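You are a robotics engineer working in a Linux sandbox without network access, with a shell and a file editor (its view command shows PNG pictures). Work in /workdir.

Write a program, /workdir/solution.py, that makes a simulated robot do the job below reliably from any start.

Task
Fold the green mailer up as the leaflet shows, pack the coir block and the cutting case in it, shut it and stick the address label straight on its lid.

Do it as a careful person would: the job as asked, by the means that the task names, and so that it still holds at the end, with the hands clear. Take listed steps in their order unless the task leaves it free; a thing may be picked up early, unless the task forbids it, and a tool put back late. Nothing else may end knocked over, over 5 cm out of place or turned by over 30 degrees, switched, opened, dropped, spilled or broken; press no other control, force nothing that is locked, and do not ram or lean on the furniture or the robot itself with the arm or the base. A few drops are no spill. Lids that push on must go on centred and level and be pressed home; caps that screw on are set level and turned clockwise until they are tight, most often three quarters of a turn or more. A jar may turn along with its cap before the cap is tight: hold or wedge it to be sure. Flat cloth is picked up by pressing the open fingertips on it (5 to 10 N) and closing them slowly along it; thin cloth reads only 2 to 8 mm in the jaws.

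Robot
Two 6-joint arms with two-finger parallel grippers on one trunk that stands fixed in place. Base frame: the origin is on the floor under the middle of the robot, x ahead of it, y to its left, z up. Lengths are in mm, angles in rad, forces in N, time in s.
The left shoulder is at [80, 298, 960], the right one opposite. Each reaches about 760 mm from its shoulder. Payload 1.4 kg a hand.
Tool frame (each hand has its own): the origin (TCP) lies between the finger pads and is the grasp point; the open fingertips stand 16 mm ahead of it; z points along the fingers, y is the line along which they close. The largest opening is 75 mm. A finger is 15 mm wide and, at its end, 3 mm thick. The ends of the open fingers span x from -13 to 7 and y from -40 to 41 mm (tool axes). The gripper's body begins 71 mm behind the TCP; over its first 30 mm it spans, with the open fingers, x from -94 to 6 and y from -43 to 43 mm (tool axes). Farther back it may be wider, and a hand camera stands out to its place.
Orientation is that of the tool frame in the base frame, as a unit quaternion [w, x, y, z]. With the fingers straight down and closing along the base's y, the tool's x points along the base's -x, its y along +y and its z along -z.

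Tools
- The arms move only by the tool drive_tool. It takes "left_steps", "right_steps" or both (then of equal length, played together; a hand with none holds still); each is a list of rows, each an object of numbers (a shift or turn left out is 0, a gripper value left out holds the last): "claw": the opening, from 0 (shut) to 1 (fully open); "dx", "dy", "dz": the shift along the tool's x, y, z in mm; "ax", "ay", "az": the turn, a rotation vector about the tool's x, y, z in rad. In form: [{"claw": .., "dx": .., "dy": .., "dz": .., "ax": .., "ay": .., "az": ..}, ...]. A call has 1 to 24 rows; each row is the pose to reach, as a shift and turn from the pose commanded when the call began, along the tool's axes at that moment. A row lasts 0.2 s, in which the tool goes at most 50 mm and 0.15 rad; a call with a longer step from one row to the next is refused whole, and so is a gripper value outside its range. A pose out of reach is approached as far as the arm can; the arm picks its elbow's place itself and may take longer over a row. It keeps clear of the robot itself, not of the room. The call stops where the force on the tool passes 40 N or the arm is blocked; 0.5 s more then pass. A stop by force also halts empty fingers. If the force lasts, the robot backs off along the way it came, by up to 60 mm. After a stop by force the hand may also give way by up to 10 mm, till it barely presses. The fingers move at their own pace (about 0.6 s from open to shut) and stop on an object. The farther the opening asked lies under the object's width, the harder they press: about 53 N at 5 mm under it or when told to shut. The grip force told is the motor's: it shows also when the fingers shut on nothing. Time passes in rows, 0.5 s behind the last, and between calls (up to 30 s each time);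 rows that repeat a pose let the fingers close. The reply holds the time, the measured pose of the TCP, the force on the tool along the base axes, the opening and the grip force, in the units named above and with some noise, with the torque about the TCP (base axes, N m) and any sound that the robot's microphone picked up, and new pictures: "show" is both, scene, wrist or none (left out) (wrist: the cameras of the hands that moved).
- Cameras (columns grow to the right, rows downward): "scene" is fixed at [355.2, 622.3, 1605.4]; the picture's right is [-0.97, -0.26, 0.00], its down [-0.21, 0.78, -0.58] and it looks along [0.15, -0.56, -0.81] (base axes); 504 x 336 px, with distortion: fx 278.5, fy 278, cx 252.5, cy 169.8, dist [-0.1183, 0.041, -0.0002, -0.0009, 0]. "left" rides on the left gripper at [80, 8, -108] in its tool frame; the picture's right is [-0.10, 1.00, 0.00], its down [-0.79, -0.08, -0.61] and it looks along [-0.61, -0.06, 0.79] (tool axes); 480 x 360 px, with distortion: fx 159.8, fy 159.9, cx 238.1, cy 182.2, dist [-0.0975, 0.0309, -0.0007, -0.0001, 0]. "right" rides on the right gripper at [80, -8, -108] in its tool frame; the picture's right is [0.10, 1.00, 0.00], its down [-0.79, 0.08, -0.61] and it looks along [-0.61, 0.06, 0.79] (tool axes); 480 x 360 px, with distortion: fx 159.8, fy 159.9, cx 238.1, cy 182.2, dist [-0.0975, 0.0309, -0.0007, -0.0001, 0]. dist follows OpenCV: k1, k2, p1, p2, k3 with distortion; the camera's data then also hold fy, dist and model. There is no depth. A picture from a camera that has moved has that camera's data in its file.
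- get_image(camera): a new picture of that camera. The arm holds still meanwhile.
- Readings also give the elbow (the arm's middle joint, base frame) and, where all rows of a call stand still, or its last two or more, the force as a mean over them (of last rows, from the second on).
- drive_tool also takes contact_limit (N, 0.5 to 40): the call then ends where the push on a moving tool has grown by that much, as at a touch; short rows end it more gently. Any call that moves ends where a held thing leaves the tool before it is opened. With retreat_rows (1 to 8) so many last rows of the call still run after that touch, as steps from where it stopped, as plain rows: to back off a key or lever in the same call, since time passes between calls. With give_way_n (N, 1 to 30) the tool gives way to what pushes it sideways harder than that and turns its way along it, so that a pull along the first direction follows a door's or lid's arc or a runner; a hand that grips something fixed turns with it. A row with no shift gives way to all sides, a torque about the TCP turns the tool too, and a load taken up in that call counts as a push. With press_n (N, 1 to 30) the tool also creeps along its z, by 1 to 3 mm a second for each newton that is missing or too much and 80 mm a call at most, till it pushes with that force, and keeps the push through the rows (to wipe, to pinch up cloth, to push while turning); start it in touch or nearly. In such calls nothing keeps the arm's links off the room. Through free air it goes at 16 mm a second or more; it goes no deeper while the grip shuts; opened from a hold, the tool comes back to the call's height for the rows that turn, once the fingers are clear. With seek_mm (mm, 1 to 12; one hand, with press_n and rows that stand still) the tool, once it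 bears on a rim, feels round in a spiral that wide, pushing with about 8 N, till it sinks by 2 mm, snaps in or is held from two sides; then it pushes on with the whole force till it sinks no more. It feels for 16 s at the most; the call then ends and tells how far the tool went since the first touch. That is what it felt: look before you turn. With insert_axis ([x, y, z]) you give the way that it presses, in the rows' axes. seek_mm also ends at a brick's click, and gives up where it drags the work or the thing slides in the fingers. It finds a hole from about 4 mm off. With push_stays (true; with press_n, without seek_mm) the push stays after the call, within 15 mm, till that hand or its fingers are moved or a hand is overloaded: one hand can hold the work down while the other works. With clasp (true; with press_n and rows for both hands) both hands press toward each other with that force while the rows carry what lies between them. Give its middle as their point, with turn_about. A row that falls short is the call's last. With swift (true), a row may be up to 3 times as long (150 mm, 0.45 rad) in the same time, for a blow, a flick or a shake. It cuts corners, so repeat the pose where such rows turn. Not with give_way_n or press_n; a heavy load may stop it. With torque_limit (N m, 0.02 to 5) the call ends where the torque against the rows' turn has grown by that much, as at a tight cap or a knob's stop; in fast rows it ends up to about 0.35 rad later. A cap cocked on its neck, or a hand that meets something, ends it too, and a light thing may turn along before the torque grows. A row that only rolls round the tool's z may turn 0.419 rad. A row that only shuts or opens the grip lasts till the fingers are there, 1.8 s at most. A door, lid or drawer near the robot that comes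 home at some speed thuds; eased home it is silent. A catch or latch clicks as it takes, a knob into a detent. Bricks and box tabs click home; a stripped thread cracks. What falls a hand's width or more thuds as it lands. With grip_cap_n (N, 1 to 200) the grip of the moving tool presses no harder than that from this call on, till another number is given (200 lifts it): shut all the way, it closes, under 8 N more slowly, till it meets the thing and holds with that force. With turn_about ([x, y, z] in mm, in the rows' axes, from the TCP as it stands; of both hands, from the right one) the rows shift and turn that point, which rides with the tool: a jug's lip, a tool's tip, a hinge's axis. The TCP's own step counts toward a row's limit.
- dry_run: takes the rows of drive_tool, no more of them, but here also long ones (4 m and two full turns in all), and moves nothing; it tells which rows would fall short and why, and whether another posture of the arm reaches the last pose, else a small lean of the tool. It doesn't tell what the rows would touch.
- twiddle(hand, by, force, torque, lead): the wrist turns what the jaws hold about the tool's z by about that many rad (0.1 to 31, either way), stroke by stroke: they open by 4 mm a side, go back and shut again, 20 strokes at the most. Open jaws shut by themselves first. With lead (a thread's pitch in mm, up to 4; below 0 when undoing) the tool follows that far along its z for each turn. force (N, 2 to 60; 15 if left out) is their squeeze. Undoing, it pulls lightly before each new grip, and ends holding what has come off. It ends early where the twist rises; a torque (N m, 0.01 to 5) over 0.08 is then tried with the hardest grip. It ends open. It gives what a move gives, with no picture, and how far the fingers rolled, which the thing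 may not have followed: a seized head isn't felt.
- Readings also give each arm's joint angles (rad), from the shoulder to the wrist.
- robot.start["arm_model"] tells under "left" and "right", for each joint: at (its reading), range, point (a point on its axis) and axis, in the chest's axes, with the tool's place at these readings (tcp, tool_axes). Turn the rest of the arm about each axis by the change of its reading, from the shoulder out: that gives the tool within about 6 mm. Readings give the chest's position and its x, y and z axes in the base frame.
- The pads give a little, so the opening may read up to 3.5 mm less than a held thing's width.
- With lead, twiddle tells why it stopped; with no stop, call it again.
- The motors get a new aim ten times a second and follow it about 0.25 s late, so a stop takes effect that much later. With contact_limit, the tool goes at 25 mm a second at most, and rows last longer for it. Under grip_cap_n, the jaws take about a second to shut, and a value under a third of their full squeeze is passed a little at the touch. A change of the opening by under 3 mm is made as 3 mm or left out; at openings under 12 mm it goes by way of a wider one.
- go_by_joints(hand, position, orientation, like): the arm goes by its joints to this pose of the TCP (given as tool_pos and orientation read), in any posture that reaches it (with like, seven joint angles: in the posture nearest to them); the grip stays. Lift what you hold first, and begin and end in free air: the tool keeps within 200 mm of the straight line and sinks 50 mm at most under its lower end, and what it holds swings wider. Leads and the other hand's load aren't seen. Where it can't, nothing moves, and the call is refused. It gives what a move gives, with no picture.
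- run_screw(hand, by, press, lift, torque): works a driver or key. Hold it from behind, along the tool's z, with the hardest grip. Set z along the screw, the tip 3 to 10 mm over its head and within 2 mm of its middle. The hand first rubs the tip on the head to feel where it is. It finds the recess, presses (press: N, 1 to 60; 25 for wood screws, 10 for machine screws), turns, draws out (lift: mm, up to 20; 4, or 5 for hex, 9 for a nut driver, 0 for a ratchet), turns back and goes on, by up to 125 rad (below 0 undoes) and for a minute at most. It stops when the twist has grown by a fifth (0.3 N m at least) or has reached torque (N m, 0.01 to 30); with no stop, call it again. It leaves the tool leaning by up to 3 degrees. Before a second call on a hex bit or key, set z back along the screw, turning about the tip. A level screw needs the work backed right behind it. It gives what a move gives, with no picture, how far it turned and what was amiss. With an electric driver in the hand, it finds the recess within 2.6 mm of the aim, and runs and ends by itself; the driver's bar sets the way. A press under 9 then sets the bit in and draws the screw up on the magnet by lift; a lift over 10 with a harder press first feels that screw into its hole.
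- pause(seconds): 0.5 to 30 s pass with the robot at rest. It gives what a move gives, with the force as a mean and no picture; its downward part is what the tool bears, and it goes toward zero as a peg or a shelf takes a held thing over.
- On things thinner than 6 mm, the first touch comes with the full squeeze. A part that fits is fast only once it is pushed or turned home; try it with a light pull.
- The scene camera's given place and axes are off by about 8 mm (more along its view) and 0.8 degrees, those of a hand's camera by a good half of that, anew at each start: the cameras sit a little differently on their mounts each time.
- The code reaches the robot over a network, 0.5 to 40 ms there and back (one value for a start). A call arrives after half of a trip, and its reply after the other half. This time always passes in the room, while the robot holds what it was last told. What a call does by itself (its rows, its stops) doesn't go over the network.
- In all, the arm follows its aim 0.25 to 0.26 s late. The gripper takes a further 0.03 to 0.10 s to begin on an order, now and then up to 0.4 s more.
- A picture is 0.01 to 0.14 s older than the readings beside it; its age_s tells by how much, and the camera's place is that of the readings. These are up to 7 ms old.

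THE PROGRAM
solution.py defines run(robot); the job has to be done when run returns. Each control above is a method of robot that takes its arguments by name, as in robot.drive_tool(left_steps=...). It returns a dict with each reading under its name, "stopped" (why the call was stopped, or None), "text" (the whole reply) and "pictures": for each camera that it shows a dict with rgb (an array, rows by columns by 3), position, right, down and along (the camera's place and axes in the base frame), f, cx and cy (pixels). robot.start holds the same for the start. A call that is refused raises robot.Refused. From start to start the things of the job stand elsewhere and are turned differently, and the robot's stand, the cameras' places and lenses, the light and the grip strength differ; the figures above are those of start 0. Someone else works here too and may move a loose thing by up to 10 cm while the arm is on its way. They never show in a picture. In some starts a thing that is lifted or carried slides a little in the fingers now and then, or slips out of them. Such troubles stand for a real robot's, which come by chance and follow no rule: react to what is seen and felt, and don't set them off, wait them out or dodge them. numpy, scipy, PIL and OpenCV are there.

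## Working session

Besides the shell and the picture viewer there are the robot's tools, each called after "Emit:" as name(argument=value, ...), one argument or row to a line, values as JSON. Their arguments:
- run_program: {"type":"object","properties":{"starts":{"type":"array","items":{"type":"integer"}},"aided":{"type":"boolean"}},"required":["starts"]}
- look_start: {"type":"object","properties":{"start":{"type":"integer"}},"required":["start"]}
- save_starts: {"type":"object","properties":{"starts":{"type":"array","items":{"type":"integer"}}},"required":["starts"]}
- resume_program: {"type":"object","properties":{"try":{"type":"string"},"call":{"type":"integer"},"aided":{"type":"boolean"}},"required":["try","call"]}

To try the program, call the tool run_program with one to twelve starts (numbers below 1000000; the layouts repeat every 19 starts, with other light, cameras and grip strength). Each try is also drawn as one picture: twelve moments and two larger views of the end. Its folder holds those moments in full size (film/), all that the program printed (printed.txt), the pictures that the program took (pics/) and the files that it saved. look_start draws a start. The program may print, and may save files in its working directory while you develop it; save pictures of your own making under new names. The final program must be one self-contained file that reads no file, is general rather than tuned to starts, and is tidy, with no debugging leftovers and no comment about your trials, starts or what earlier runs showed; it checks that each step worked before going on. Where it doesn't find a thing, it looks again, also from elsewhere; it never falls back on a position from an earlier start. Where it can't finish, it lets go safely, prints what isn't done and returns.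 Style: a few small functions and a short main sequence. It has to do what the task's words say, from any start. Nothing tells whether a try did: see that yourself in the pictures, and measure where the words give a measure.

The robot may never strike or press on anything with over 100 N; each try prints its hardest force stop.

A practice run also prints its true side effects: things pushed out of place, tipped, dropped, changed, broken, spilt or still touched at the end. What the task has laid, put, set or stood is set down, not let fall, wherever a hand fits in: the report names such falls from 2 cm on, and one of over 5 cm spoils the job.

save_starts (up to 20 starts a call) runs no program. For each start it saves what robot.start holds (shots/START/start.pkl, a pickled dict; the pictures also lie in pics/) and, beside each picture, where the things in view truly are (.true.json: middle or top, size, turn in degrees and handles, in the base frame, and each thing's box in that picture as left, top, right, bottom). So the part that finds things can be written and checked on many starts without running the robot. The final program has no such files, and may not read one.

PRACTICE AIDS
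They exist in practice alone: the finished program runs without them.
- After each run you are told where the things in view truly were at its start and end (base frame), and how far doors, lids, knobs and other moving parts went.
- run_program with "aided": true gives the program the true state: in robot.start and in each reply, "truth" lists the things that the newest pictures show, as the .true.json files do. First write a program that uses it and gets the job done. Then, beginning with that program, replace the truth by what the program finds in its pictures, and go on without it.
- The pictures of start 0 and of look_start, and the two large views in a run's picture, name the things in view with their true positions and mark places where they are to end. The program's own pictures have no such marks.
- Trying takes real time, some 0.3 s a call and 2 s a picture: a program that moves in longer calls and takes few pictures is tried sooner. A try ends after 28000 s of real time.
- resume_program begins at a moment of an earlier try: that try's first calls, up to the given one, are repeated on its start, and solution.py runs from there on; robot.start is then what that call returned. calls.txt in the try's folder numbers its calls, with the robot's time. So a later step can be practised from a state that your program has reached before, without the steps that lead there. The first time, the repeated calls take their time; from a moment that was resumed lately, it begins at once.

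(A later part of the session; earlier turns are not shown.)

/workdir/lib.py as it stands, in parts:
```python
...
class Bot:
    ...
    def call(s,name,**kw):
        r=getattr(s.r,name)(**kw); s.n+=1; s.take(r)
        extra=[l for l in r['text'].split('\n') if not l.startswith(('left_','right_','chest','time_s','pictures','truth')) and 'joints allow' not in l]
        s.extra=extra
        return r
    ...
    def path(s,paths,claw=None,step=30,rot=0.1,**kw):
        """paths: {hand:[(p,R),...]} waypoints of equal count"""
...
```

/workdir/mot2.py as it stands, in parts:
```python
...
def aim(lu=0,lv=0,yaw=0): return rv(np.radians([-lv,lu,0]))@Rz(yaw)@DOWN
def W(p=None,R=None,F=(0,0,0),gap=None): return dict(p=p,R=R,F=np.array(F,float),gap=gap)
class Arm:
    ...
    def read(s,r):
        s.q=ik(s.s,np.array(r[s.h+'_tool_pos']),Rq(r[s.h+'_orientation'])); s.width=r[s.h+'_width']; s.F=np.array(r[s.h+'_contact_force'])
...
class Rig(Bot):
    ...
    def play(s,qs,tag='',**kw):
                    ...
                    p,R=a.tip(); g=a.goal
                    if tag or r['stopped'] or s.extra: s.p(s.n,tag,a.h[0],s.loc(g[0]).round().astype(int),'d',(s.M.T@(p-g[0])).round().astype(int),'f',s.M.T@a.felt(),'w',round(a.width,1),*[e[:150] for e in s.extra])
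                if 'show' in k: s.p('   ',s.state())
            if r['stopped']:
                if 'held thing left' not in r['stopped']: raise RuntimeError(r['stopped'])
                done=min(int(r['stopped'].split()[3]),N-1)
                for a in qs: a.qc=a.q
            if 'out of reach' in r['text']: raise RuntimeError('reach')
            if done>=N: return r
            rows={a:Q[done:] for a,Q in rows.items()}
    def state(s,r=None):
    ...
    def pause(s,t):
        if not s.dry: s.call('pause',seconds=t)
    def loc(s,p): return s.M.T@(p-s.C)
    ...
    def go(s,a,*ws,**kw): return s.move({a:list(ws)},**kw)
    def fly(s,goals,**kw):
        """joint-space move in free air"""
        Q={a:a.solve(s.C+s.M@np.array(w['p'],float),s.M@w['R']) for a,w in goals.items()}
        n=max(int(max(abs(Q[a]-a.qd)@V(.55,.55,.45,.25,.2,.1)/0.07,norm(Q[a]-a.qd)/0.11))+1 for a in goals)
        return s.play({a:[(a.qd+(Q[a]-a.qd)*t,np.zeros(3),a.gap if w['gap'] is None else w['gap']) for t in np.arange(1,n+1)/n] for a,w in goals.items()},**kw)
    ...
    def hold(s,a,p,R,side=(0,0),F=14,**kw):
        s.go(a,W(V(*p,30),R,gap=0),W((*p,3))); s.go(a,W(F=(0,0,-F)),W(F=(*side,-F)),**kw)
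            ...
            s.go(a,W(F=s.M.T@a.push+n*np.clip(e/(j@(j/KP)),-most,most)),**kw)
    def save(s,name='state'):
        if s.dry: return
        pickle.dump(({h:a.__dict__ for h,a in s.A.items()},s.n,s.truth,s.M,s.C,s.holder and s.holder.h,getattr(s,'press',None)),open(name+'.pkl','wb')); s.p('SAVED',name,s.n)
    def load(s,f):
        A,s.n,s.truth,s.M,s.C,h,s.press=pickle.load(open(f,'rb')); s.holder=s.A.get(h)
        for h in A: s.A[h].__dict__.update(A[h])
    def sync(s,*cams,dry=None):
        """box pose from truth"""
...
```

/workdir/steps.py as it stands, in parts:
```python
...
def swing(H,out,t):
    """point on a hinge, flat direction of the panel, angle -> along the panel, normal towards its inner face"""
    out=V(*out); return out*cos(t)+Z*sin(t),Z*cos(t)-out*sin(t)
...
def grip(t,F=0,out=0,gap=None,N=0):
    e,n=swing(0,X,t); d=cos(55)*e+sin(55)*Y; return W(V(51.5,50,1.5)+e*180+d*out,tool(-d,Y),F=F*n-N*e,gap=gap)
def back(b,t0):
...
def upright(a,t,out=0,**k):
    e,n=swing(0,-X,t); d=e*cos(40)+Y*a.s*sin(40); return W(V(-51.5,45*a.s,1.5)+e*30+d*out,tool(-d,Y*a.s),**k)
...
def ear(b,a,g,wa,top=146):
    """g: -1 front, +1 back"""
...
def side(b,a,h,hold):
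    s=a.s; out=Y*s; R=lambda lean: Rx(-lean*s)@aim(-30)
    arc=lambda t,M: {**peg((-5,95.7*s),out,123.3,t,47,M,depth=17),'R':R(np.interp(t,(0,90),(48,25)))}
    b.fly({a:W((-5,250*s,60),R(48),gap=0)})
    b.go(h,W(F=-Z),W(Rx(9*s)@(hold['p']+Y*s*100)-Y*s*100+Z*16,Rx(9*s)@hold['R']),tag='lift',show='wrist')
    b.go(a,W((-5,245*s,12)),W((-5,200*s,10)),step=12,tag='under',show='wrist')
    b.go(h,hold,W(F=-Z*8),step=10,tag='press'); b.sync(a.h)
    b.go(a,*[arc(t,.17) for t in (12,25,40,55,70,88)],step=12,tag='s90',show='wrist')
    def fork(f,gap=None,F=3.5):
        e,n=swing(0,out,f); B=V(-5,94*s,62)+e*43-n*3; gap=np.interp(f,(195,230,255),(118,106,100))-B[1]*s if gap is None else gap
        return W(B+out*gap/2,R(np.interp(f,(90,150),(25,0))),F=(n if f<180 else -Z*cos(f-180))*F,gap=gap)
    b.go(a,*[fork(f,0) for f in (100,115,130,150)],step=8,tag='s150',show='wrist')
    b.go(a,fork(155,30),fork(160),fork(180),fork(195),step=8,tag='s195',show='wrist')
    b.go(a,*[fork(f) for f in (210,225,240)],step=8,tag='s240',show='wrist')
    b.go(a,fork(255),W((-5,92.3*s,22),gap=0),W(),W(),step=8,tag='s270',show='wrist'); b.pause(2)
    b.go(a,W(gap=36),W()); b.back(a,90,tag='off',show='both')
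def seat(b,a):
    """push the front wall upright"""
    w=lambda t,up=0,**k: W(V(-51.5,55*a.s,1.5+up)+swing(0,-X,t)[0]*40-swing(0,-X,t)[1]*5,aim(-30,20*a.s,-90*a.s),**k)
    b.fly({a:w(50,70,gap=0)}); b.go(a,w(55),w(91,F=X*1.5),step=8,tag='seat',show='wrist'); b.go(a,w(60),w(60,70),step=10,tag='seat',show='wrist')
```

Emit:
resume_program(
  try="033_start0",
  call=51,
  aided=true,
)

```text
start 0: the program crashed; ended at 142 s after 18 calls; force stops 0; side effects: swap box back is still touched; swap box flap is still touched; picture: runs/043_start0/film.png
truly, at the start (base frame, mm): green mailer middle [463.0, 121.0, 736.0], turned -82.0 degrees; coir block middle [461.0, 426.0, 743.0], turned -86.0 degrees; green mailer inside top [467.0, 121.0, 738.0], turned -82.0 degrees; cutting case middle [566.0, 416.0, 743.0], turned 76.0 degrees; address label middle [530.0, -239.0, 810.0], turned -115.0 degrees; green mailer right front ear middle [399.0, -3.0, 736.0], turned to -0.0 degrees (shut 90.0, open 0.0); green mailer front wall middle [383.0, 110.0, 736.0], turned to 0.0 degrees (shut 90.0, open 0.0); green mailer right outer wall middle [480.0, -3.0, 736.0], turned to -0.0 degrees (shut 90.0, open 0.0); green mailer left front ear middle [369.0, 224.0, 736.0], turned to -0.0 degrees (shut 90.0, open 0.0); green mailer right wall top middle [484.0, -36.0, 736.0], turned to -0.0 degrees (shut 90.0, open 0.0); green mailer right inner wall middle [488.0, -68.0, 736.0], turned to -0.0 degrees (shut 90.0, open 0.0); green mailer left wall top middle [442.0, 278.0, 736.0], turned to -0.0 degrees (shut 90.0, open 0.0); green mailer left inner wall middle [438.0, 310.0, 736.0], turned to -0.0 degrees (shut 90.0, open 0.0); green mailer left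 outer wall middle [446.0, 245.0, 736.0], turned to -0.0 degrees (shut 90.0, open 0.0); green mailer right back ear middle [557.0, 18.0, 736.0], turned to 0.0 degrees (shut 90.0, open 0.0); green mailer left back ear middle [527.0, 245.0, 736.0], turned to 0.0 degrees (shut 90.0, open 0.0)
truly, at the end (base frame, mm): green mailer middle [432.0, 61.0, 736.0], turned -26.0 degrees; coir block middle [461.0, 426.0, 743.0], turned -86.0 degrees; green mailer inside top [434.0, 64.0, 738.0], turned -26.0 degrees; cutting case middle [566.0, 416.0, 743.0], turned 76.0 degrees; address label middle [530.0, -239.0, 810.0], turned -115.0 degrees; green mailer tuck flap middle [388.0, -31.0, 839.0], turned to -1.4 degrees (shut 90.0, open 0.0); green mailer right back ear middle [549.0, 42.0, 760.0], turned to -20.7 degrees (shut 90.0, open 0.0); green mailer right lid wing middle [511.0, -20.0, 798.0], turned to 0.5 degrees (shut 90.0, open 0.0); green mailer back wall middle [444.0, 86.0, 754.0], turned to 143.2 degrees (shut 90.0, open 0.0); green mailer lid middle [416.0, 26.0, 798.0], turned to 4.7 degrees (shut 90.0, open 0.0); green mailer right outer wall middle [545.0, 6.0, 736.0], turned to 0.0 degrees (shut 90.0, open 0.0); green mailer left lid wing middle [320.0, 72.0, 798.0], turned to 1.3 degrees (shut 90.0, open 0.0); green mailer front wall middle [409.0, 11.0, 765.0], turned to 83.1 degrees (shut 90.0, open 0.0); green mailer right front ear middle [511.0, -41.0, 764.0], turned to -8.1 degrees (shut 90.0, open 0.0); green mailer left front ear middle [304.0, 58.0, 764.0], turned to -8.1 degrees (shut 90.0, open 0.0); green mailer right wall top middle [575.0, -8.0, 736.0], turned to 0.0 degrees (shut 90.0, open 0.0)
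truly, parts that move: green mailer right front ear turns from 90 (shut) to 0 (open) degrees: -0 at the start, -8.1 to -0 on the way, -8.1 at the end; green mailer front wall turns from 90 (shut) to 0 (open) degrees: 0 at the start, 0 to 83.2 on the way, 83.1 at the end; green mailer right outer wall turns from 90 (shut) to 0 (open) degrees: -0 at the start, -0 to 0.7 on the way, 0 at the end; green mailer left front ear turns from 90 (shut) to 0 (open) degrees: -0 at the start, -8.1 to -0 on the way, -8.1 at the end; green mailer right wall top turns from 90 (shut) to 0 (open) degrees: -0 at the start, -0 to -0 on the way, 0 at the end; green mailer right inner wall turns from 90 (shut) to 0 (open) degrees: -0 at the start, -0 to -0 on the way, -0 at the end; green mailer left wall top turns from 90 (shut) to 0 (open) degrees: -0 at the start, -0.9 to -0 on the way, -0.9 at the end; green mailer left inner wall turns from 90 (shut) to 0 (open) degrees: -0 at the start, -1.3 to -0 on the way, -1.3 at the end
Traceback (most recent call last):
  File "solution.py", line 6, in run
    back(b,19); b.go(b.L,W(gap=40),W(),grip(89,out=50),tag='off',show='wrist'); b.fly({b.L:W((0,200,200),aim(-20,35,-30))}); b.sync('left','right'); b.save('s5')
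    ~~~~^^^^^^
  File "/workdir/steps.py", line 39, in back
    e,n=swing(0,X,t-3); b.move({L:[down(146,2)],R:[W(V(51.5,-60,1.5)+e*50-n*3,F=(-.3*N,0,-N))]},tag='press',show='wrist')
                        ~~~~~~^^^^^^^^^^^^^^^^^^^^^^^^^^^^^^^^^^^^^^^^^^^^^^^^^^^^^^^^^^^^^^^^^^^^^^^^^^^^^^^^^^^^^^^^^^^
  File "/workdir/mot2.py", line 100, in move
    return s.play(qs,**kw)
           ~~~~~~^^^^^^^^^
  File "/workdir/mot2.py", line 70, in play
    if 'held thing left' not in r['stopped']: raise RuntimeError(r['stopped'])
                                              ^^^^^^^^^^^^^^^^^^^^^^^^^^^^^^^^
RuntimeError: stopped in row 3 (right hand): the arm was blocked; the commanded pose is now the measured one
```

```bash
cd /workdir && ./ll | tail -n +10
```

```text
64 b148 l [-90 50 112] d [-6 -2 -4] f [0.6 1.1 -4.3] w 2.0
 tuck flap:-5 lid:11 Lfront ear:-8 front:83 back:136 | box [432 61 736] 64.0 tilt 0
66 on r [15 -60 36] d [-2 0 5] f [1.5 -0.7 -2.2] w 0.0
 tuck flap:-4 back:138 Rback ear:-4 lid:8 front:83 Rfront ear:-8 Lfront ear:-8 | box [432 61 736] 64.0 tilt 0
67 press l [-98 50 102] d [-4 -2 -2] f [0.3 1. -1.7] w 2.0
67 press r [13 -60 34] d [-6 0 3] f [-1. -0.4 -9.8] w 0.0
 back:142 Rback ear:-9 lid:7 front:83 Rfront ear:-8 Lfront ear:-8 | box [432 61 736] 64.0 tilt 0
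68 press l [-98 50 102] d [-4 -2 -2] f [0.3 1. -1.7] w 2.0
68 press r [11 -60 31] d [-9 2 -1] f [-2.9 -0.4 -15.3] w 0.0
 back:145 Rback ear:-16 front:83 Rfront ear:-8 Lfront ear:-8 | box [432 61 736] 64.0 tilt 0
69 press l [-98 50 102] d [-4 -2 -1] f [0.3 0.8 -2.1] w 2.0 stops so far: 1 stopped in row 3 (right hand): the arm was blocked; the commanded pose is now the measured one
69 press r [10 -60 29] d [1 -3 7] f [-5.6 0.6 -21.6] w 0.0 stops so far: 1 stopped in row 3 (right hand): the arm was blocked; the commanded pose is now the measured one
 Rback ear:-21 back:143 lid:5 front:83 Rfront ear:-8 Lfront ear:-8 | box [432 61 737] 64.0 tilt 0
```

```bash
cd /workdir && python3 - <<'E'
s=open('steps.py').read()
s+='''def nudge(b,a,t0=62):
    """push the lid upright from behind"""
    def w(t,v=112,**k):
        e,n=swing(0,X,t); return W(V(51.5,v*a.s,1.5)+e*120-n*5,aim(-10,60*a.s,60*a.s),**k)
    b.fly({a:w(t0,190,gap=0)}); b.go(a,w(t0),w(91),step=10,tag='nudge',show='wrist'); b.pause(1); b.go(a,w(70),w(70,190),step=12,tag='nudged',show='wrist')
'''
s=s.replace("""W(Rx(9*s)@(hold['p']+Y*s*100)-Y*s*100+Z*16,Rx(9*s)@hold['R'])""","""W(Rx(6*s)@(hold['p']+Y*s*100)-Y*s*100+Z*32,Rx(6*s)@hold['R'])""")
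open('steps.py','w').write(s)
E
cat > solution.py <<'E'
import sys
sys.path.insert(0,'/workdir')
from steps import *
def run(robot):
    b=Rig(robot); b.load('/workdir/runs/038_start0/s7.pkl')
    b.ang=dict(front=82,back=71,Lbear=85,Lfear=85); b.skip=()
    nudge(b,b.L)
    side(b,b.L,b.R,upright(b.R,87)); b.sync('left'); b.save('s8')
E
./dry.py | head -5
```

```text
         gap  113 | l [112 190 105] low 53 mar 13(j3)
nudge    gap  115 | l [ 54 112 122] low 53 mar 17(j3) near -3 tip-/Lwing
nudged   gap  117 | l [ 97 190 113] low 60 mar 16(j3) near -3 tip+/Lwing
         gap  170 | l [ -5 250  60] low 60 mar 19(j3)
lift     gap  175 | r [-53 -49  69] low 50 mar 53(j4) near -2 fin-/front
```

Emit:
resume_program(
  try="038_start0",
  call=96,
  aided=true,
)

```text
start 0: the program ran to its end; ended at 234 s after 18 calls; force stops 0; side effects: swap box front is still touched; picture: runs/044_start0/film.png
truly, at the start (base frame, mm): green mailer middle [463.0, 121.0, 736.0], turned -82.0 degrees; coir block middle [461.0, 426.0, 743.0], turned -86.0 degrees; green mailer inside top [467.0, 121.0, 738.0], turned -82.0 degrees; cutting case middle [566.0, 416.0, 743.0], turned 76.0 degrees; address label middle [530.0, -239.0, 810.0], turned -115.0 degrees; green mailer right front ear middle [399.0, -3.0, 736.0], turned to -0.0 degrees (shut 90.0, open 0.0); green mailer front wall middle [383.0, 110.0, 736.0], turned to 0.0 degrees (shut 90.0, open 0.0); green mailer right outer wall middle [480.0, -3.0, 736.0], turned to -0.0 degrees (shut 90.0, open 0.0); green mailer left front ear middle [369.0, 224.0, 736.0], turned to -0.0 degrees (shut 90.0, open 0.0); green mailer right wall top middle [484.0, -36.0, 736.0], turned to -0.0 degrees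 (shut 90.0, open 0.0); green mailer right inner wall middle [488.0, -68.0, 736.0], turned to -0.0 degrees (shut 90.0, open 0.0); green mailer left wall top middle [442.0, 278.0, 736.0], turned to -0.0 degrees (shut 90.0, open 0.0); green mailer left inner wall middle [438.0, 310.0, 736.0], turned to -0.0 degrees (shut 90.0, open 0.0); green mailer left outer wall middle [446.0, 245.0, 736.0], turned to -0.0 degrees (shut 90.0, open 0.0); green mailer right back ear middle [557.0, 18.0, 736.0], turned to 0.0 degrees (shut 90.0, open 0.0); green mailer left back ear middle [527.0, 245.0, 736.0], turned to 0.0 degrees (shut 90.0, open 0.0)
truly, at the end (base frame, mm): green mailer middle [431.0, 76.0, 737.0], turned -90.0 degrees; coir block middle [461.0, 426.0, 743.0], turned -86.0 degrees; green mailer inside top [435.0, 76.0, 738.0], turned -90.0 degrees; cutting case middle [566.0, 416.0, 743.0], turned 76.0 degrees; address label middle [530.0, -239.0, 810.0], turned -115.0 degrees; green mailer front wall middle [379.0, 77.0, 766.0], turned to 87.7 degrees (shut 90.0, open 0.0); green mailer right front ear middle [375.0, -38.0, 764.0], turned to -8.1 degrees (shut 90.0, open 0.0); green mailer left inner wall middle [432.0, 183.0, 800.0], turned to 68.5 degrees (shut 90.0, open 0.0); green mailer left front ear middle [402.0, 170.0, 765.0], turned to 86.1 degrees (shut 90.0, open 0.0); green mailer left wall top middle [432.0, 209.0, 786.0], turned to 37.3 degrees (shut 90.0, open 0.0); green mailer right outer wall middle [430.0, -49.0, 737.0], turned to 0.8 degrees (shut 90.0, open 0.0); green mailer left outer wall middle [432.0, 191.0, 760.0], turned to 50.9 degrees (shut 90.0, open 0.0); green mailer right wall top middle [430.0, -82.0, 737.0], turned to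 0.8 degrees (shut 90.0, open 0.0); green mailer left back ear middle [469.0, 171.0, 769.0], turned to 82.1 degrees (shut 90.0, open 0.0); green mailer back wall middle [490.0, 76.0, 765.0], turned to 76.3 degrees (shut 90.0, open 0.0); green mailer right back ear middle [489.0, -39.0, 764.0], turned to -1.1 degrees (shut 90.0, open 0.0)
truly, parts that move: green mailer right front ear turns from 90 (shut) to 0 (open) degrees: -0 at the start, -8.1 to -0 on the way, -8.1 at the end; green mailer front wall turns from 90 (shut) to 0 (open) degrees: 0 at the start, 0 to 87.7 on the way, 87.7 at the end; green mailer right outer wall turns from 90 (shut) to 0 (open) degrees: -0 at the start, -0 to 2.4 on the way, 0.8 at the end; green mailer left front ear turns from 90 (shut) to 0 (open) degrees: -0 at the start, -0 to 90 on the way, 86.1 at the end; green mailer right wall top turns from 90 (shut) to 0 (open) degrees: -0 at the start, -0 to 0.8 on the way, 0.8 at the end; green mailer right inner wall turns from 90 (shut) to 0 (open) degrees: -0 at the start, -0 to 0.5 on the way, 0.5 at the end; green mailer left wall top turns from 90 (shut) to 0 (open) degrees: -0 at the start, -0.3 to 62.2 on the way, 37.3 at the end; green mailer left inner wall turns from 90 (shut) to 0 (open) degrees: -0 at the start, -0.6 to 122.1 on the way, 68.5 at the end
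```

```bash
cd /workdir && ./ll
```

```text
/workdir/runs/044_start0
98 nudge l [54 112 122] d [1 1 -2] f [-0.2 -0. 0.2] w 0.0
 front:85 Rfront ear:-8 Lback ear:82 back:90 Lfront ear:86 | box [432 82 740] 0.0 tilt 4
100 nudged l [97 190 113] d [1 0 1] f [-0.2 -0. -0.1] w 0.0
 front:82 Rfront ear:-8 back:79 Lback ear:82 Lfront ear:86 | box [432 82 737] 0.0 tilt 0
102 lift r [-53 -49 69] d [-2 -2 -4] f [-0.3 -0.2 1.2] w 2.3
 front:73 Rfront ear:-8 back:75 Lfront ear:86 | box [427 79 762] -1.0 tilt 16
103 under l [-5 200 10] d [-1 0 1] f [0.1 -0.3 -0.6] w 0.0
 front:72 Rfront ear:-8 Lfront ear:86 Lback ear:82 back:75 | box [428 79 762] 0.0 tilt 16
104 press r [-53 -45 31] d [-4 -5 -4] f [0.2 0.4 -7.7] w 2.0
105 pic left Linner:5 front:88 Lwall top:5 Rfront ear:-8 Louter:9 Lfront ear:86 back:74 Lback ear:82 | box [431 76 736] 0.0 tilt 0
sync [431.2 76. 735. ] -0.6
106 s90 l [-5 103 108] d [-1 -3 2] f [0.1 -1. -0.6] w 0.0
 Linner:6 front:88 Lwall top:7 Rfront ear:-8 Louter:83 Lfront ear:89 Lback ear:87 back:74 | box [431 76 736] 0.0 tilt 0
107 s150 l [-5 58 86] d [-2 -5 -3] f [-0.8 -0.4 -1. ] w 0.0
 Linner:15 Lwall top:53 front:88 Rfront ear:-8 Lfront ear:90 Louter:90 Lback ear:94 back:74 | box [431 76 736] 0.0 tilt 0
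108 s195 l [-5 85 54] d [-5 -4 -4] f [0. 1.3 -1.8] w 67.3
 Linner:53 Lwall top:62 Lfront ear:89 Louter:84 front:88 Rfront ear:-8 Lback ear:89 back:74 | box [431 76 736] 0.0 tilt 0
109 s240 l [-5 87 26] d [-3 -4 0] f [0.9 0.7 -2.6] w 33.7
 Linner:90 Lfront ear:89 Louter:88 Lwall top:60 Lback ear:89 front:88 Rfront ear:-8 back:75 | box [431 76 736] 0.0 tilt 0
110 s270 l [-5 92 22] d [-1 0 3] f [2. -0.2 -3.7] w 8.2
 Lfront ear:90 Linner:121 Louter:90 Lwall top:58 Lback ear:90 front:88 Rfront ear:-8 back:75 | box [432 76 736] -1.0 tilt 0
113 off l [-50 92 100] d [-1 2 1] f [0.6 -0.3 -1.1] w 36.0
 front:88 Rfront ear:-8 Linner:68 Lfront ear:86 Lwall top:37 Louter:51 Lback ear:82 back:76 | box [431 76 737] 0.0 tilt 0
114 pic left front:88 Rfront ear:-8 Linner:68 Lfront ear:86 Lwall top:37 Louter:51 Lback ear:82 back:76 | box [431 76 737] 0.0 tilt 0
sync [431.4 76.2 735. ] -0.6
SAVED s8 114
```

```bash
cd /workdir && sed -i 's/W(Rx(6\*s)@(hold\[.p.\]+Y\*s\*100)-Y\*s\*100+Z\*32,Rx(6\*s)@hold\[.R.\])/W(Rx(8*s)@(hold["p"]+Y*s*100)-Y*s*100+Z*20,Rx(8*s)@hold["R"])/' steps.py && cat > solution.py <<'E'
import sys
sys.path.insert(0,'/workdir')
from steps import *
def run(robot):
    b=Rig(robot); b.load('/workdir/runs/042_start0/s5.pkl')
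    b.go(b.L,W()); b.C=V(425,140,735); b.M=Rz(24); b.go(b.L,grip(83),grip(83,N=7),tag='hold'); b.sync('right')
    b.ang=dict(front=82,back=82); b.skip=('Rbear','Rfear','flap')
    ear(b,b.R,1,82); ear(b,b.R,-1,82); seat(b,b.R); b.go(b.L,grip(90,N=5)); b.sync('right'); b.save('s7')
    b.ang=dict(front=82,back=88,Rbear=85,Rfear=85); b.skip=('flap',)
    side(b,b.R,b.L,grip(90)); b.save('s8')
E
./dry.py
```

```text
         gap  290 | l [ 81  47 180] low 160 mar 30(j4)
hold     gap  272 | l [ 73  50 180] low 160 mar 31(j4)
         gap  153 | r [  76 -191  102] low 114 mar 37(j3)
ear      gap  147 | r [  71 -129   13] low 24 mar 53(j4) near 15 plate/Rwing
e50      gap  145 | r [  28 -121   19] low 25 mar 49(j5)
e90      gap  123 | r [ 16 -97  21] low 24 mar 42(j5)
etop     gap   86 | r [ 28 -64  19] low 27 mar 27(j5) near 10 plate/Rwing
eoff     gap   94 | r [  23 -138   90] low 26 mar 30(j5) near 13 plate/Rwing
         gap  142 | r [ -76 -191  102] low 97 mar 49(j5)
ear      gap  195 | r [ -71 -129   13] low 34 mar 50(j2)
e50      gap  158 | r [ -28 -121   19] low 33 mar 47(j5)
e90      gap  127 | r [-16 -97  21] low 31 mar 43(j5)
etop     gap  103 | r [-28 -64  19] low 32 mar 37(j5) near 11 fin-/front
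eoff     gap  105 | r [ -23 -138   90] low 32 mar 38(j5) near 13 fin-/front
         gap   86 | r [-81 -55  99] low 104 mar 54(j5) near 13 tip+/front
seat     gap   98 | r [-56 -55  42] low 71 mar 54(j5) near -3 tip-/front
seat     gap   97 | r [-76 -55 104] low 73 mar 54(j5) near 1 tip-/front
         gap   89 | l [ 52  50 182] low 162 mar 33(j4) near 12 tip-/lid
         gap   75 | r [  -5 -250   60] low 68 mar 37(j4) near 12 tip+/Rfear
lift     gap  247 | l [ 52  76 207] low 164 mar 25(j4) near 12 tip-/lid
under    gap  286 | r [  -5 -200   10] low 21 mar 37(j4)
press    gap  244 | l [ 52  50 182] low 164 mar 27(j4) near 12 tip-/lid
s90      gap  126 | r [  -5 -103  108] low 23 mar 43(j4)
s150     gap   58 | r [ -5 -58  86] low 133 mar 56(j2)
s195     gap   64 | r [ -5 -85  54] low 101 mar 58(j2) near 14 plate/lid
s240     gap   77 | r [ -5 -87  26] low 73 mar 64(j2) near 6 tip-/Rbear
s270     gap   94 | r [ -5 -92  22] low 68 mar 66(j2) near -5 fin-/Rfear
         gap   95 | r [ -5 -92  22] low 69 mar 66(j2) near 3 fin-/Rfear
off      gap   88 | r [-50 -92 100] low 69 mar 65(j3) near 9 fin+/Rwing
```

Emit:
resume_program(
  try="042_start0",
  call=71,
  aided=true,
)

```text
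start 0: the program ran to its end; ended at 226 s after 35 calls; force stops 0; side effects: swap box flap is still touched; picture: runs/045_start0/film.png
truly, at the start (base frame, mm): green mailer middle [463.0, 121.0, 736.0], turned -82.0 degrees; coir block middle [461.0, 426.0, 743.0], turned -86.0 degrees; green mailer inside top [467.0, 121.0, 738.0], turned -82.0 degrees; cutting case middle [566.0, 416.0, 743.0], turned 76.0 degrees; address label middle [530.0, -239.0, 810.0], turned -115.0 degrees; green mailer right front ear middle [399.0, -3.0, 736.0], turned to -0.0 degrees (shut 90.0, open 0.0); green mailer front wall middle [383.0, 110.0, 736.0], turned to 0.0 degrees (shut 90.0, open 0.0); green mailer right outer wall middle [480.0, -3.0, 736.0], turned to -0.0 degrees (shut 90.0, open 0.0); green mailer left front ear middle [369.0, 224.0, 736.0], turned to -0.0 degrees (shut 90.0, open 0.0); green mailer right wall top middle [484.0, -36.0, 736.0], turned to -0.0 degrees (shut 90.0, open 0.0); green mailer right inner wall middle [488.0, -68.0, 736.0], turned to -0.0 degrees (shut 90.0, open 0.0); green mailer left wall top middle [442.0, 278.0, 736.0], turned to -0.0 degrees (shut 90.0, open 0.0); green mailer left inner wall middle [438.0, 310.0, 736.0], turned to -0.0 degrees (shut 90.0, open 0.0); green mailer left outer wall middle [446.0, 245.0, 736.0], turned to -0.0 degrees (shut 90.0, open 0.0); green mailer right back ear middle [557.0, 18.0, 736.0], turned to 0.0 degrees (shut 90.0, open 0.0); green mailer left back ear middle [527.0, 245.0, 736.0], turned to 0.0 degrees (shut 90.0, open 0.0)
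truly, at the end (base frame, mm): green mailer middle [409.0, 137.0, 737.0], turned -65.0 degrees; coir block middle [461.0, 426.0, 743.0], turned -86.0 degrees; green mailer inside top [413.0, 139.0, 738.0], turned -65.0 degrees; cutting case middle [566.0, 416.0, 743.0], turned 76.0 degrees; address label middle [530.0, -239.0, 810.0], turned -115.0 degrees; green mailer tuck flap middle [461.0, 161.0, 921.0], turned to 1.2 degrees (shut 90.0, open 0.0); green mailer right inner wall middle [453.0, 42.0, 799.0], turned to 63.2 degrees (shut 90.0, open 0.0); green mailer right front ear middle [420.0, 37.0, 767.0], turned to 81.3 degrees (shut 90.0, open 0.0); green mailer left lid wing middle [415.0, 257.0, 846.0], turned to 1.3 degrees (shut 90.0, open 0.0); green mailer lid middle [460.0, 161.0, 845.0], turned to 1.7 degrees (shut 90.0, open 0.0); green mailer right outer wall middle [457.0, 33.0, 759.0], turned to 50.7 degrees (shut 90.0, open 0.0); green mailer right lid wing middle [504.0, 64.0, 846.0], turned to 0.4 degrees (shut 90.0, open 0.0); green mailer right back ear middle [476.0, 65.0, 766.0], turned to 87.7 degrees (shut 90.0, open 0.0); green mailer front wall middle [360.0, 114.0, 766.0], turned to 83.9 degrees (shut 90.0, open 0.0); green mailer left back ear middle [409.0, 264.0, 765.0], turned to -1.1 degrees (shut 90.0, open 0.0); green mailer back wall middle [457.0, 160.0, 766.0], turned to 87.1 degrees (shut 90.0, open 0.0)
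truly, parts that move: green mailer right front ear turns from 90 (shut) to 0 (open) degrees: -0 at the start, -8.1 to 141 on the way, 81.3 at the end; green mailer front wall turns from 90 (shut) to 0 (open) degrees: 0 at the start, 0 to 92.7 on the way, 83.9 at the end; green mailer right outer wall turns from 90 (shut) to 0 (open) degrees: -0 at the start, -0 to 90.3 on the way, 50.7 at the end; green mailer left front ear turns from 90 (shut) to 0 (open) degrees: -0 at the start, -8.1 to -0 on the way, -8.1 at the end; green mailer right wall top turns from 90 (shut) to 0 (open) degrees: -0 at the start, -0 to 91.5 on the way, 67.1 at the end; green mailer right inner wall turns from 90 (shut) to 0 (open) degrees: -0 at the start, -0 to 111.5 on the way, 63.2 at the end; green mailer left wall top turns from 90 (shut) to 0 (open) degrees: -0 at the start, -0.9 to -0 on the way, -0.6 at the end; green mailer left inner wall turns from 90 (shut) to 0 (open) degrees: -0 at the start, -1.3 to -0 on the way, -1.3 at the end
```

```bash
cd /workdir && ./ll
```

```text
/workdir/runs/045_start0
73 hold l [73 50 180] d [-1 3 -4] f [-1.1 -0. -6.4] w 2.0
74 pic right back:81 Lfront ear:-8 front:83 | box [419 142 737] 24.0 tilt 1
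sync [419.1 141.9 735. ] 24.3
76 ear r [71 -129 13] d [3 -3 2] f [0.1 0.5 -0.3] w 0.0
 Rfront ear:-8 back:81 | box [419 142 737] 24.0 tilt 1
77 e50 r [28 -121 19] d [-4 3 -4] f [-1.3 -0.5 0.6] w 0.0
 Rback ear:52 Rfront ear:-8 back:80 front:83 | box [414 140 738] 24.0 tilt 1
78 e90 r [16 -97 21] d [4 0 2] f [-0.4 1.1 0.2] w 0.0
 Rback ear:88 Rfront ear:-8 back:80 front:83 | box [414 140 737] 24.0 tilt 1
79 etop r [28 -64 19] d [0 1 0] f [0.7 0.6 0.1] w 0.0
 Rback ear:151 back:80 Rfront ear:-8 front:83 | box [414 140 737] 24.0 tilt 1
81 eoff r [23 -138 90] d [-2 1 -3] f [0.3 -0.2 0.6] w 0.0
 Rback ear:88 Rfront ear:-8 back:80 | box [414 139 737] 24.0 tilt 0
83 ear r [-71 -129 13] d [-1 -1 -1] f [0.2 0.2 -0. ] w 0.0
 Rfront ear:-6 Rback ear:88 front:83 back:80 | box [414 139 737] 24.0 tilt 0
84 e50 r [-28 -121 19] d [-4 3 -2] f [0.9 0.1 0.5] w 0.0
 Rfront ear:54 Rback ear:88 front:86 back:80 | box [414 139 738] 24.0 tilt 1
85 e90 r [-16 -97 21] d [-2 2 0] f [0.2 1.2 0.2] w 0.0
 Rfront ear:92 Rback ear:88 front:85 back:80 | box [414 139 737] 24.0 tilt 0
86 etop r [-28 -64 19] d [-3 0 -1] f [-0.6 0.5 -0.2] w 0.0
 Rfront ear:141 Rback ear:88 front:80 back:80 | box [414 139 737] 24.0 tilt 0
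88 eoff r [-23 -138 90] d [-1 0 -2] f [0.2 -0.1 0.4] w 0.0
 Rfront ear:81 Rback ear:88 front:80 | box [413 139 737] 24.0 tilt 0
90 seat r [-56 -55 42] d [-2 0 -3] f [1.2 -0.3 0.7] w 0.0
 Rfront ear:81 front:93 Rback ear:88 back:80 | box [413 138 737] 24.0 tilt 0
91 seat r [-76 -55 104] d [0 -1 -2] f [-0.5 0. 0.7] w 0.0
 Rfront ear:81 front:85 Rback ear:88 back:80 | box [413 138 737] 24.0 tilt 0
93 pic right Rfront ear:81 front:85 Rback ear:88 back:88 | box [413 138 737] 24.0 tilt 0
sync [412.9 138.1 735. ] 24.3
SAVED s7 93
95 lift l [52 76 207] d [-2 2 -2] f [0.1 -0.6 0.4] w 2.0
 back:76 Rfront ear:81 Rback ear:88 | box [408 137 758] 25.0 tilt 15
96 under r [-5 -200 10] d [3 -1 9] f [1.1 1.8 -1.6] w 0.0
 Rfront ear:81 Rback ear:88 back:76 | box [408 137 758] 25.0 tilt 15
97 press l [52 50 182] d [1 2 -5] f [-0.4 0.7 -6.6] w 2.0
98 pic right Rinner:6 Rwall top:7 Router:12 Rfront ear:81 Rback ear:88 back:87 | box [408 137 737] 25.0 tilt 0
sync [408. 137.1 735. ] 24.8
99 s90 r [-5 -103 108] d [0 6 2] f [0.2 1. -0. ] w 0.0
 Rinner:6 Rwall top:7 Router:84 Rfront ear:88 Rback ear:89 front:83 back:87 | box [408 137 737] 25.0 tilt 0
100 s150 r [-5 -58 86] d [-4 7 -5] f [-0.4 0.4 -1.6] w 0.0
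 Rinner:13 Rwall top:57 Rfront ear:90 Router:90 Rback ear:90 front:83 back:87 | box [408 137 736] 25.0 tilt 0
101 s195 r [-5 -85 54] d [-8 7 -5] f [0.9 -1.3 -2.7] w 66.7
 Rinner:42 Rwall top:74 Rfront ear:91 Router:83 Rback ear:89 front:83 back:87 | box [408 137 736] 25.0 tilt 0
102 s240 r [-5 -87 26] d [-6 5 -3] f [1.1 -0.7 -1.8] w 34.0
 Rfront ear:89 Rinner:59 Router:88 Rwall top:92 Rback ear:89 front:84 back:87 | box [408 137 736] 25.0 tilt 0
103 s270 r [-5 -92 22] d [-3 0 1] f [1.4 -0.2 -1.1] w 8.2
 Rfront ear:90 Rinner:112 Router:90 Rwall top:68 Rback ear:90 front:84 back:87 | box [410 138 736] 25.0 tilt 0
106 off r [-50 -92 100] d [-1 1 -1] f [-0.1 0.2 0.2] w 36.6
 Rinner:63 Rfront ear:81 Router:51 Rback ear:88 front:84 back:87 | box [409 137 737] 25.0 tilt 0
SAVED s8 106
```

```bash
cd /workdir && python3 - <<'E'
s=open('mot2.py').read()
s=s.replace("            if done>=N: return r\n","            if done>=N: s.save(str(s.n),0); return r\n")
s=s.replace("    def save(s,name='state'):\n        if s.dry: return\n","    def save(s,name='state',say=1):\n        if s.dry: return\n")
s=s.replace("open(name+'.pkl','wb')); s.p('SAVED',name,s.n)","open(name+'.pkl','wb')); say and s.p('SAVED',name,s.n)")
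s=s.replace("if not s.dry: s.call('pause',seconds=t)","if not s.dry: s.call('pause',seconds=t); s.extra and s.p(s.n,'pause',*s.extra); s.save(str(s.n),0)")
open('mot2.py','w').write(s)
s=open('steps.py').read()
s=s.replace("""    b.go(a,fork(255),W((-5,92.3*s,22),gap=0),W(),W(),step=8,tag='s270',show='wrist'); b.pause(2)
""","""    b.go(a,W((-5,90*s,20),gap=24),step=8,tag='s250',show='wrist')
    for g in (18,15,12,9,6): b.go(a,W((-5,92*s,20),gap=g),tag='g%d'%g,show='wrist')
""")
s=s.replace("b.go(a,W(gap=36),W()); b.back(a,90,tag='off',show='both')","b.go(a,W(gap=12),tag='g12',show='wrist'); b.go(a,W(gap=36),W()); b.back(a,90,tag='off',show='wrist')")
s=s.replace("""-Y*s*100+Z*20,""","""-Y*s*100+Z*26,""")
open('steps.py','w').write(s)
E
cat > solution.py <<'E'
import sys
sys.path.insert(0,'/workdir')
from steps import *
def run(robot):
    b=Rig(robot); b.load('/workdir/runs/045_start0/s7.pkl')
    side(b,b.R,b.L,grip(90)); b.save('s8')
E
```

```text
(no output)
```

Emit:
resume_program(
  try="045_start0",
  call=93,
  aided=true,
)

```text
start 0: the program ran to its end; ended at 231 s after 19 calls; force stops 0; side effects: swap box flap is still touched; picture: runs/046_start0/film.png
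truly, at the start (base frame, mm): green mailer middle [463.0, 121.0, 736.0], turned -82.0 degrees; coir block middle [461.0, 426.0, 743.0], turned -86.0 degrees; green mailer inside top [467.0, 121.0, 738.0], turned -82.0 degrees; cutting case middle [566.0, 416.0, 743.0], turned 76.0 degrees; address label middle [530.0, -239.0, 810.0], turned -115.0 degrees; green mailer right front ear middle [399.0, -3.0, 736.0], turned to -0.0 degrees (shut 90.0, open 0.0); green mailer front wall middle [383.0, 110.0, 736.0], turned to 0.0 degrees (shut 90.0, open 0.0); green mailer right outer wall middle [480.0, -3.0, 736.0], turned to -0.0 degrees (shut 90.0, open 0.0); green mailer left front ear middle [369.0, 224.0, 736.0], turned to -0.0 degrees (shut 90.0, open 0.0); green mailer right wall top middle [484.0, -36.0, 736.0], turned to -0.0 degrees (shut 90.0, open 0.0); green mailer right inner wall middle [488.0, -68.0, 736.0], turned to -0.0 degrees (shut 90.0, open 0.0); green mailer left wall top middle [442.0, 278.0, 736.0], turned to -0.0 degrees (shut 90.0, open 0.0); green mailer left inner wall middle [438.0, 310.0, 736.0], turned to -0.0 degrees (shut 90.0, open 0.0); green mailer left outer wall middle [446.0, 245.0, 736.0], turned to -0.0 degrees (shut 90.0, open 0.0); green mailer right back ear middle [557.0, 18.0, 736.0], turned to 0.0 degrees (shut 90.0, open 0.0); green mailer left back ear middle [527.0, 245.0, 736.0], turned to 0.0 degrees (shut 90.0, open 0.0)
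truly, at the end (base frame, mm): green mailer middle [411.0, 138.0, 736.0], turned -65.0 degrees; coir block middle [461.0, 426.0, 743.0], turned -86.0 degrees; green mailer inside top [414.0, 139.0, 738.0], turned -65.0 degrees; cutting case middle [566.0, 416.0, 743.0], turned 76.0 degrees; address label middle [530.0, -239.0, 810.0], turned -115.0 degrees; green mailer tuck flap middle [460.0, 161.0, 921.0], turned to 0.7 degrees (shut 90.0, open 0.0); green mailer right wall top middle [450.0, 54.0, 797.0], turned to 69.5 degrees (shut 90.0, open 0.0); green mailer right front ear middle [420.0, 40.0, 767.0], turned to 89.5 degrees (shut 90.0, open 0.0); green mailer left lid wing middle [415.0, 256.0, 846.0], turned to 1.2 degrees (shut 90.0, open 0.0); green mailer right inner wall middle [448.0, 57.0, 769.0], turned to 109.0 degrees (shut 90.0, open 0.0); green mailer right outer wall middle [451.0, 51.0, 766.0], turned to 89.8 degrees (shut 90.0, open 0.0); green mailer lid middle [460.0, 160.0, 845.0], turned to 1.4 degrees (shut 90.0, open 0.0); green mailer right lid wing middle [504.0, 64.0, 846.0], turned to 0.4 degrees (shut 90.0, open 0.0); green mailer right back ear middle [477.0, 66.0, 765.0], turned to 89.5 degrees (shut 90.0, open 0.0); green mailer front wall middle [361.0, 115.0, 766.0], turned to 83.5 degrees (shut 90.0, open 0.0); green mailer left back ear middle [411.0, 264.0, 765.0], turned to -1.1 degrees (shut 90.0, open 0.0)
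truly, parts that move: green mailer right front ear turns from 90 (shut) to 0 (open) degrees: -0 at the start, -8.1 to 141 on the way, 89.5 at the end; green mailer front wall turns from 90 (shut) to 0 (open) degrees: 0 at the start, 0 to 92.7 on the way, 83.5 at the end; green mailer right outer wall turns from 90 (shut) to 0 (open) degrees: -0 at the start, -0 to 90.4 on the way, 89.8 at the end; green mailer left front ear turns from 90 (shut) to 0 (open) degrees: -0 at the start, -8.1 to -0 on the way, -8.1 at the end; green mailer right wall top turns from 90 (shut) to 0 (open) degrees: -0 at the start, -0 to 89.7 on the way, 69.5 at the end; green mailer right inner wall turns from 90 (shut) to 0 (open) degrees: -0 at the start, -0 to 109.8 on the way, 109 at the end; green mailer left wall top turns from 90 (shut) to 0 (open) degrees: -0 at the start, -0.9 to -0 on the way, -0.6 at the end; green mailer left inner wall turns from 90 (shut) to 0 (open) degrees: -0 at the start, -0 to -0 on the way, -0 at the end
```

```bash
cd /workdir && ./ll | sed 's/Rfront ear:[0-9]*//; s/Rback ear:[0-9]*//; s/| box.*//'
```

```text
/workdir/runs/046_start0
95 lift l [52 76 213] d [-1 1 -2] f [-0.2 -0.5 0.7] w 2.0
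 back:73   
96 under r [-5 -200 10] d [3 -1 9] f [1.2 1.9 -1.6] w 0.0
   back:73 
97 press l [52 50 182] d [0 2 -5] f [-0.6 1. -6.5] w 2.0
98 pic right Rinner:6 Rwall top:6 Router:12   back:88 
sync [409. 136.8 735. ] 24.8
99 s90 r [-5 -103 108] d [-1 5 1] f [0.2 1. 0.1] w 0.0
 Rinner:6 Rwall top:7 Router:84   front:82 back:88 
100 s150 r [-5 -58 86] d [-3 8 -4] f [-0.3 0.7 -1.7] w 0.0
 Rinner:13 Rwall top:57  Router:90  front:82 back:88 
101 s195 r [-5 -85 54] d [-8 5 -6] f [0.7 -1.1 -2.4] w 66.7
 Rinner:37 Rwall top:78  Router:85  front:83 back:88 
102 s240 r [-5 -87 26] d [-5 6 -2] f [0.9 -0.8 -2. ] w 33.7
 Rinner:58  Router:90 Rwall top:90  front:83 back:88 
103 s250 r [-5 -90 20] d [-3 4 3] f [1.9 -0.4 -2.2] w 24.1
  Rinner:71 Router:90 Rwall top:90  front:84 back:88 
104 g18 r [-5 -92 20] d [-3 4 4] f [2.1 -0.7 -2.3] w 18.2
  Rinner:88 Router:90 Rwall top:79  front:84 back:88 
105 g15 r [-5 -92 20] d [-2 3 5] f [2.1 -0.3 -2.5] w 15.2 stopped in row 1 (right hand): the held thing left the tool; the commanded pose is now the measured one
 Rinner:101  Router:89 Rwall top:72  front:84 back:88 
106 g15 r [-5 -92 20] d [-1 2 4] f [1.6 -0.3 -2. ] w 15.2
 Rinner:100  Router:89 Rwall top:72  front:84 back:88 
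107 g12 r [-5 -92 20] d [1 0 3] f [0.4 -0.2 -1. ] w 12.5
 Rinner:108 Router:90  Rwall top:70  front:84 back:88 
108 g9 r [-5 -92 20] d [1 0 3] f [0.4 -0.1 -1. ] w 9.2
 Rinner:110 Router:90  Rwall top:70  front:84 back:88 
109 g6 r [-5 -92 20] d [1 0 3] f [0.5 -0. -1.1] w 8.6
 Rinner:110 Router:90  Rwall top:70  front:84 back:88 
110 g12 r [-5 -92 20] d [1 0 3] f [0.5 -0. -1.1] w 11.6
 Rinner:109 Router:90  Rwall top:70  front:84 back:88 
112 off r [-50 -92 98] d [0 0 -2] f [-0.4 0.1 0.7] w 36.0
 Rwall top:70  Rinner:109 Router:90  front:84 
SAVED s8 112
```

```bash
cd /workdir && tail -22 runs/046_start0/calls.txt | cut -c1-200; cat > solution.py <<'E'
import sys
sys.path.insert(0,'/workdir')
from steps import *
def run(robot):
    b=Rig(robot); b.load('/workdir/runs/046_start0/s8.pkl'); a=b.R; s=-1
    R=aim(-25,-10,-80)
    b.go(a,W((-5,92*s,110),R,gap=0),W((-5,92*s,66)),tag='over',show='wrist')
    for N in (5,10,15,20): b.go(a,W((-5,92*s,62),F=-Z*N),tag='N%d'%N,show='wrist')
    b.p(b.last['text'][-600:], b.last.keys())
    b.go(a,W(),W((-5,92*s,110)),tag='up',show='wrist'); b.sync('right')
E
./dry.py
```

```text
91 198.7 s drive_tool
92 199.6 s drive_tool
93 199.6 s get_image
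94 203.6 s drive_tool
95 204.9 s drive_tool
96 207.3 s drive_tool
97 209.5 s drive_tool
98 209.5 s get_image
99 213.2 s drive_tool
100 215.4 s drive_tool
101 217.5 s drive_tool
102 219.1 s drive_tool
103 220.3 s drive_tool
104 221.5 s drive_tool
105 223.2 s drive_tool
106 223.9 s drive_tool
107 225.3 s drive_tool
108 226.1 s drive_tool
109 226.8 s drive_tool
110 228.1 s drive_tool
111 229.2 s drive_tool
112 230.7 s drive_tool
over     gap   86 | r [ -5 -92  66] low 107 mar 28(j5)
N5       gap  103 | r [ -5 -92  62] low 103 mar 28(j5)
N10      gap  104 | r [ -5 -92  62] low 103 mar 28(j5)
N15      gap  104 | r [ -5 -92  62] low 103 mar 28(j5)
N20      gap  104 | r [ -5 -92  62] low 103 mar 28(j5)
up       gap   86 | r [ -5 -92 110] low 103 mar 28(j5)
```

Emit:
resume_program(
  try="046_start0",
  call=112,
  aided=true,
)

```text
start 0: the program crashed; ended at 240 s after 5 calls; force stops 0; side effects: swap box flap is still touched; swap box right inner is still touched; picture: runs/047_start0/film.png
truly, at the start (base frame, mm): green mailer middle [463.0, 121.0, 736.0], turned -82.0 degrees; coir block middle [461.0, 426.0, 743.0], turned -86.0 degrees; green mailer inside top [467.0, 121.0, 738.0], turned -82.0 degrees; cutting case middle [566.0, 416.0, 743.0], turned 76.0 degrees; address label middle [530.0, -239.0, 810.0], turned -115.0 degrees; green mailer right front ear middle [399.0, -3.0, 736.0], turned to -0.0 degrees (shut 90.0, open 0.0); green mailer front wall middle [383.0, 110.0, 736.0], turned to 0.0 degrees (shut 90.0, open 0.0); green mailer right outer wall middle [480.0, -3.0, 736.0], turned to -0.0 degrees (shut 90.0, open 0.0); green mailer left front ear middle [369.0, 224.0, 736.0], turned to -0.0 degrees (shut 90.0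, open 0.0); green mailer right wall top middle [484.0, -36.0, 736.0], turned to -0.0 degrees (shut 90.0, open 0.0); green mailer right inner wall middle [488.0, -68.0, 736.0], turned to -0.0 degrees (shut 90.0, open 0.0); green mailer left wall top middle [442.0, 278.0, 736.0], turned to -0.0 degrees (shut 90.0, open 0.0); green mailer left inner wall middle [438.0, 310.0, 736.0], turned to -0.0 degrees (shut 90.0, open 0.0); green mailer left outer wall middle [446.0, 245.0, 736.0], turned to -0.0 degrees (shut 90.0, open 0.0); green mailer right back ear middle [557.0, 18.0, 736.0], turned to 0.0 degrees (shut 90.0, open 0.0); green mailer left back ear middle [527.0, 245.0, 736.0], turned to 0.0 degrees (shut 90.0, open 0.0)
truly, at the end (base frame, mm): green mailer middle [411.0, 138.0, 737.0], turned -65.0 degrees; coir block middle [461.0, 426.0, 743.0], turned -86.0 degrees; green mailer inside top [414.0, 139.0, 738.0], turned -65.0 degrees; cutting case middle [566.0, 416.0, 743.0], turned 76.0 degrees; address label middle [530.0, -239.0, 810.0], turned -115.0 degrees; green mailer right inner wall middle [453.0, 46.0, 795.0], turned to 71.7 degrees (shut 90.0, open 0.0); green mailer right front ear middle [421.0, 38.0, 767.0], turned to 82.4 degrees (shut 90.0, open 0.0); green mailer right outer wall middle [458.0, 35.0, 761.0], turned to 53.9 degrees (shut 90.0, open 0.0); green mailer tuck flap middle [460.0, 160.0, 921.0], turned to 0.8 degrees (shut 90.0, open 0.0); green mailer right back ear middle [477.0, 66.0, 765.0], turned to 87.7 degrees (shut 90.0, open 0.0); green mailer right lid wing middle [504.0, 64.0, 846.0], turned to 0.4 degrees (shut 90.0, open 0.0); green mailer left lid wing middle [415.0, 256.0, 846.0], turned to 1.2 degrees (shut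 90.0, open 0.0); green mailer lid middle [460.0, 160.0, 845.0], turned to 1.4 degrees (shut 90.0, open 0.0); green mailer front wall middle [361.0, 115.0, 766.0], turned to 83.9 degrees (shut 90.0, open 0.0); green mailer back wall middle [458.0, 160.0, 766.0], turned to 88.0 degrees (shut 90.0, open 0.0); green mailer left back ear middle [410.0, 264.0, 765.0], turned to -1.1 degrees (shut 90.0, open 0.0)
truly, parts that move: green mailer right front ear turns from 90 (shut) to 0 (open) degrees: -0 at the start, -0 to 91.7 on the way, 82.4 at the end; green mailer front wall turns from 90 (shut) to 0 (open) degrees: 0 at the start, 0 to 84.9 on the way, 83.9 at the end; green mailer right outer wall turns from 90 (shut) to 0 (open) degrees: -0 at the start, -0 to 90.4 on the way, 53.9 at the end; green mailer left front ear turns from 90 (shut) to 0 (open) degrees: -0 at the start, -0 to -0 on the way, -0 at the end; green mailer right wall top turns from 90 (shut) to 0 (open) degrees: -0 at the start, -0 to 89.7 on the way, 45.4 at the end; green mailer right inner wall turns from 90 (shut) to 0 (open) degrees: -0 at the start, -0 to 109.8 on the way, 71.7 at the end; green mailer left wall top turns from 90 (shut) to 0 (open) degrees: -0 at the start, -0 to -0 on the way, -0 at the end; green mailer left inner wall turns from 90 (shut) to 0 (open) degrees: -0 at the start, -0 to -0 on the way, -0 at the end
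Traceback (most recent call last):
  File "solution.py", line 8, in run
    for N in (5,10,15,20): b.go(a,W((-5,92*s,62),F=-Z*N),tag='N%d'%N,show='wrist')
                           ~~~~^^^^^^^^^^^^^^^^^^^^^^^^^^^^^^^^^^^^^^^^^^^^^^^^^^^
  File "/workdir/mot2.py", line 101, in go
    def go(s,a,*ws,**kw): return s.move({a:list(ws)},**kw)
                                 ~~~~~~^^^^^^^^^^^^^^^^^^^
  File "/workdir/mot2.py", line 100, in move
    return s.play(qs,**kw)
           ~~~~~~^^^^^^^^^
  File "/workdir/mot2.py", line 70, in play
    if 'held thing left' not in r['stopped']: raise RuntimeError(r['stopped'])
                                              ^^^^^^^^^^^^^^^^^^^^^^^^^^^^^^^^
RuntimeError: stopped in row 2 (right hand): the arm was blocked; the commanded pose is now the measured one
```

```bash
cd /workdir && cut -c1-400 runs/047*/log.txt | grep -v '^ *[{"]' | sed 's/Rfront ear:[0-9]*//; s/Rback ear:[0-9]*//; s/| box.*//' | head -40; ./sheet.py last right 3 0.9
```

```text
113 over r [ -5 -92  66] d [2 1 2] f [-0.1  0.2 -0. ] w 0.0
    Rinner:66 Rwall top:49  Router:50  front:84 back:88 
114 N5 r [ -5 -92  62] d [0 1 0] f [-0.2 -0.3 -4.8] w 0.0
    Rinner:68 Rwall top:51  Router:51  front:83 back:88 
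115 N10 r [ -5 -92  62] d [-3  2 -2] f [-0.5 -0.6 -9.3] w 0.0
    Rinner:70 Rwall top:49  Router:52  front:83 back:88 
116 N15 r [ -5 -92  62] d [-4  3 -4] f [ -0.7  -1.1 -13.7] w 0.0
    Rinner:74 Rwall top:45  Router:53  front:84 back:88 
117 N20 r [ -5 -92  62] d [3 8 3] f [ -1.2  -2.1 -19. ] w 0.0 stops so far: 1 stopped in row 2 (right hand): the arm was blocked; the commanded pose is now the measured one
    Rinner:72 Rwall top:45  Router:54  front:84 back:88 
/workdir/runs/047_start0 6
```

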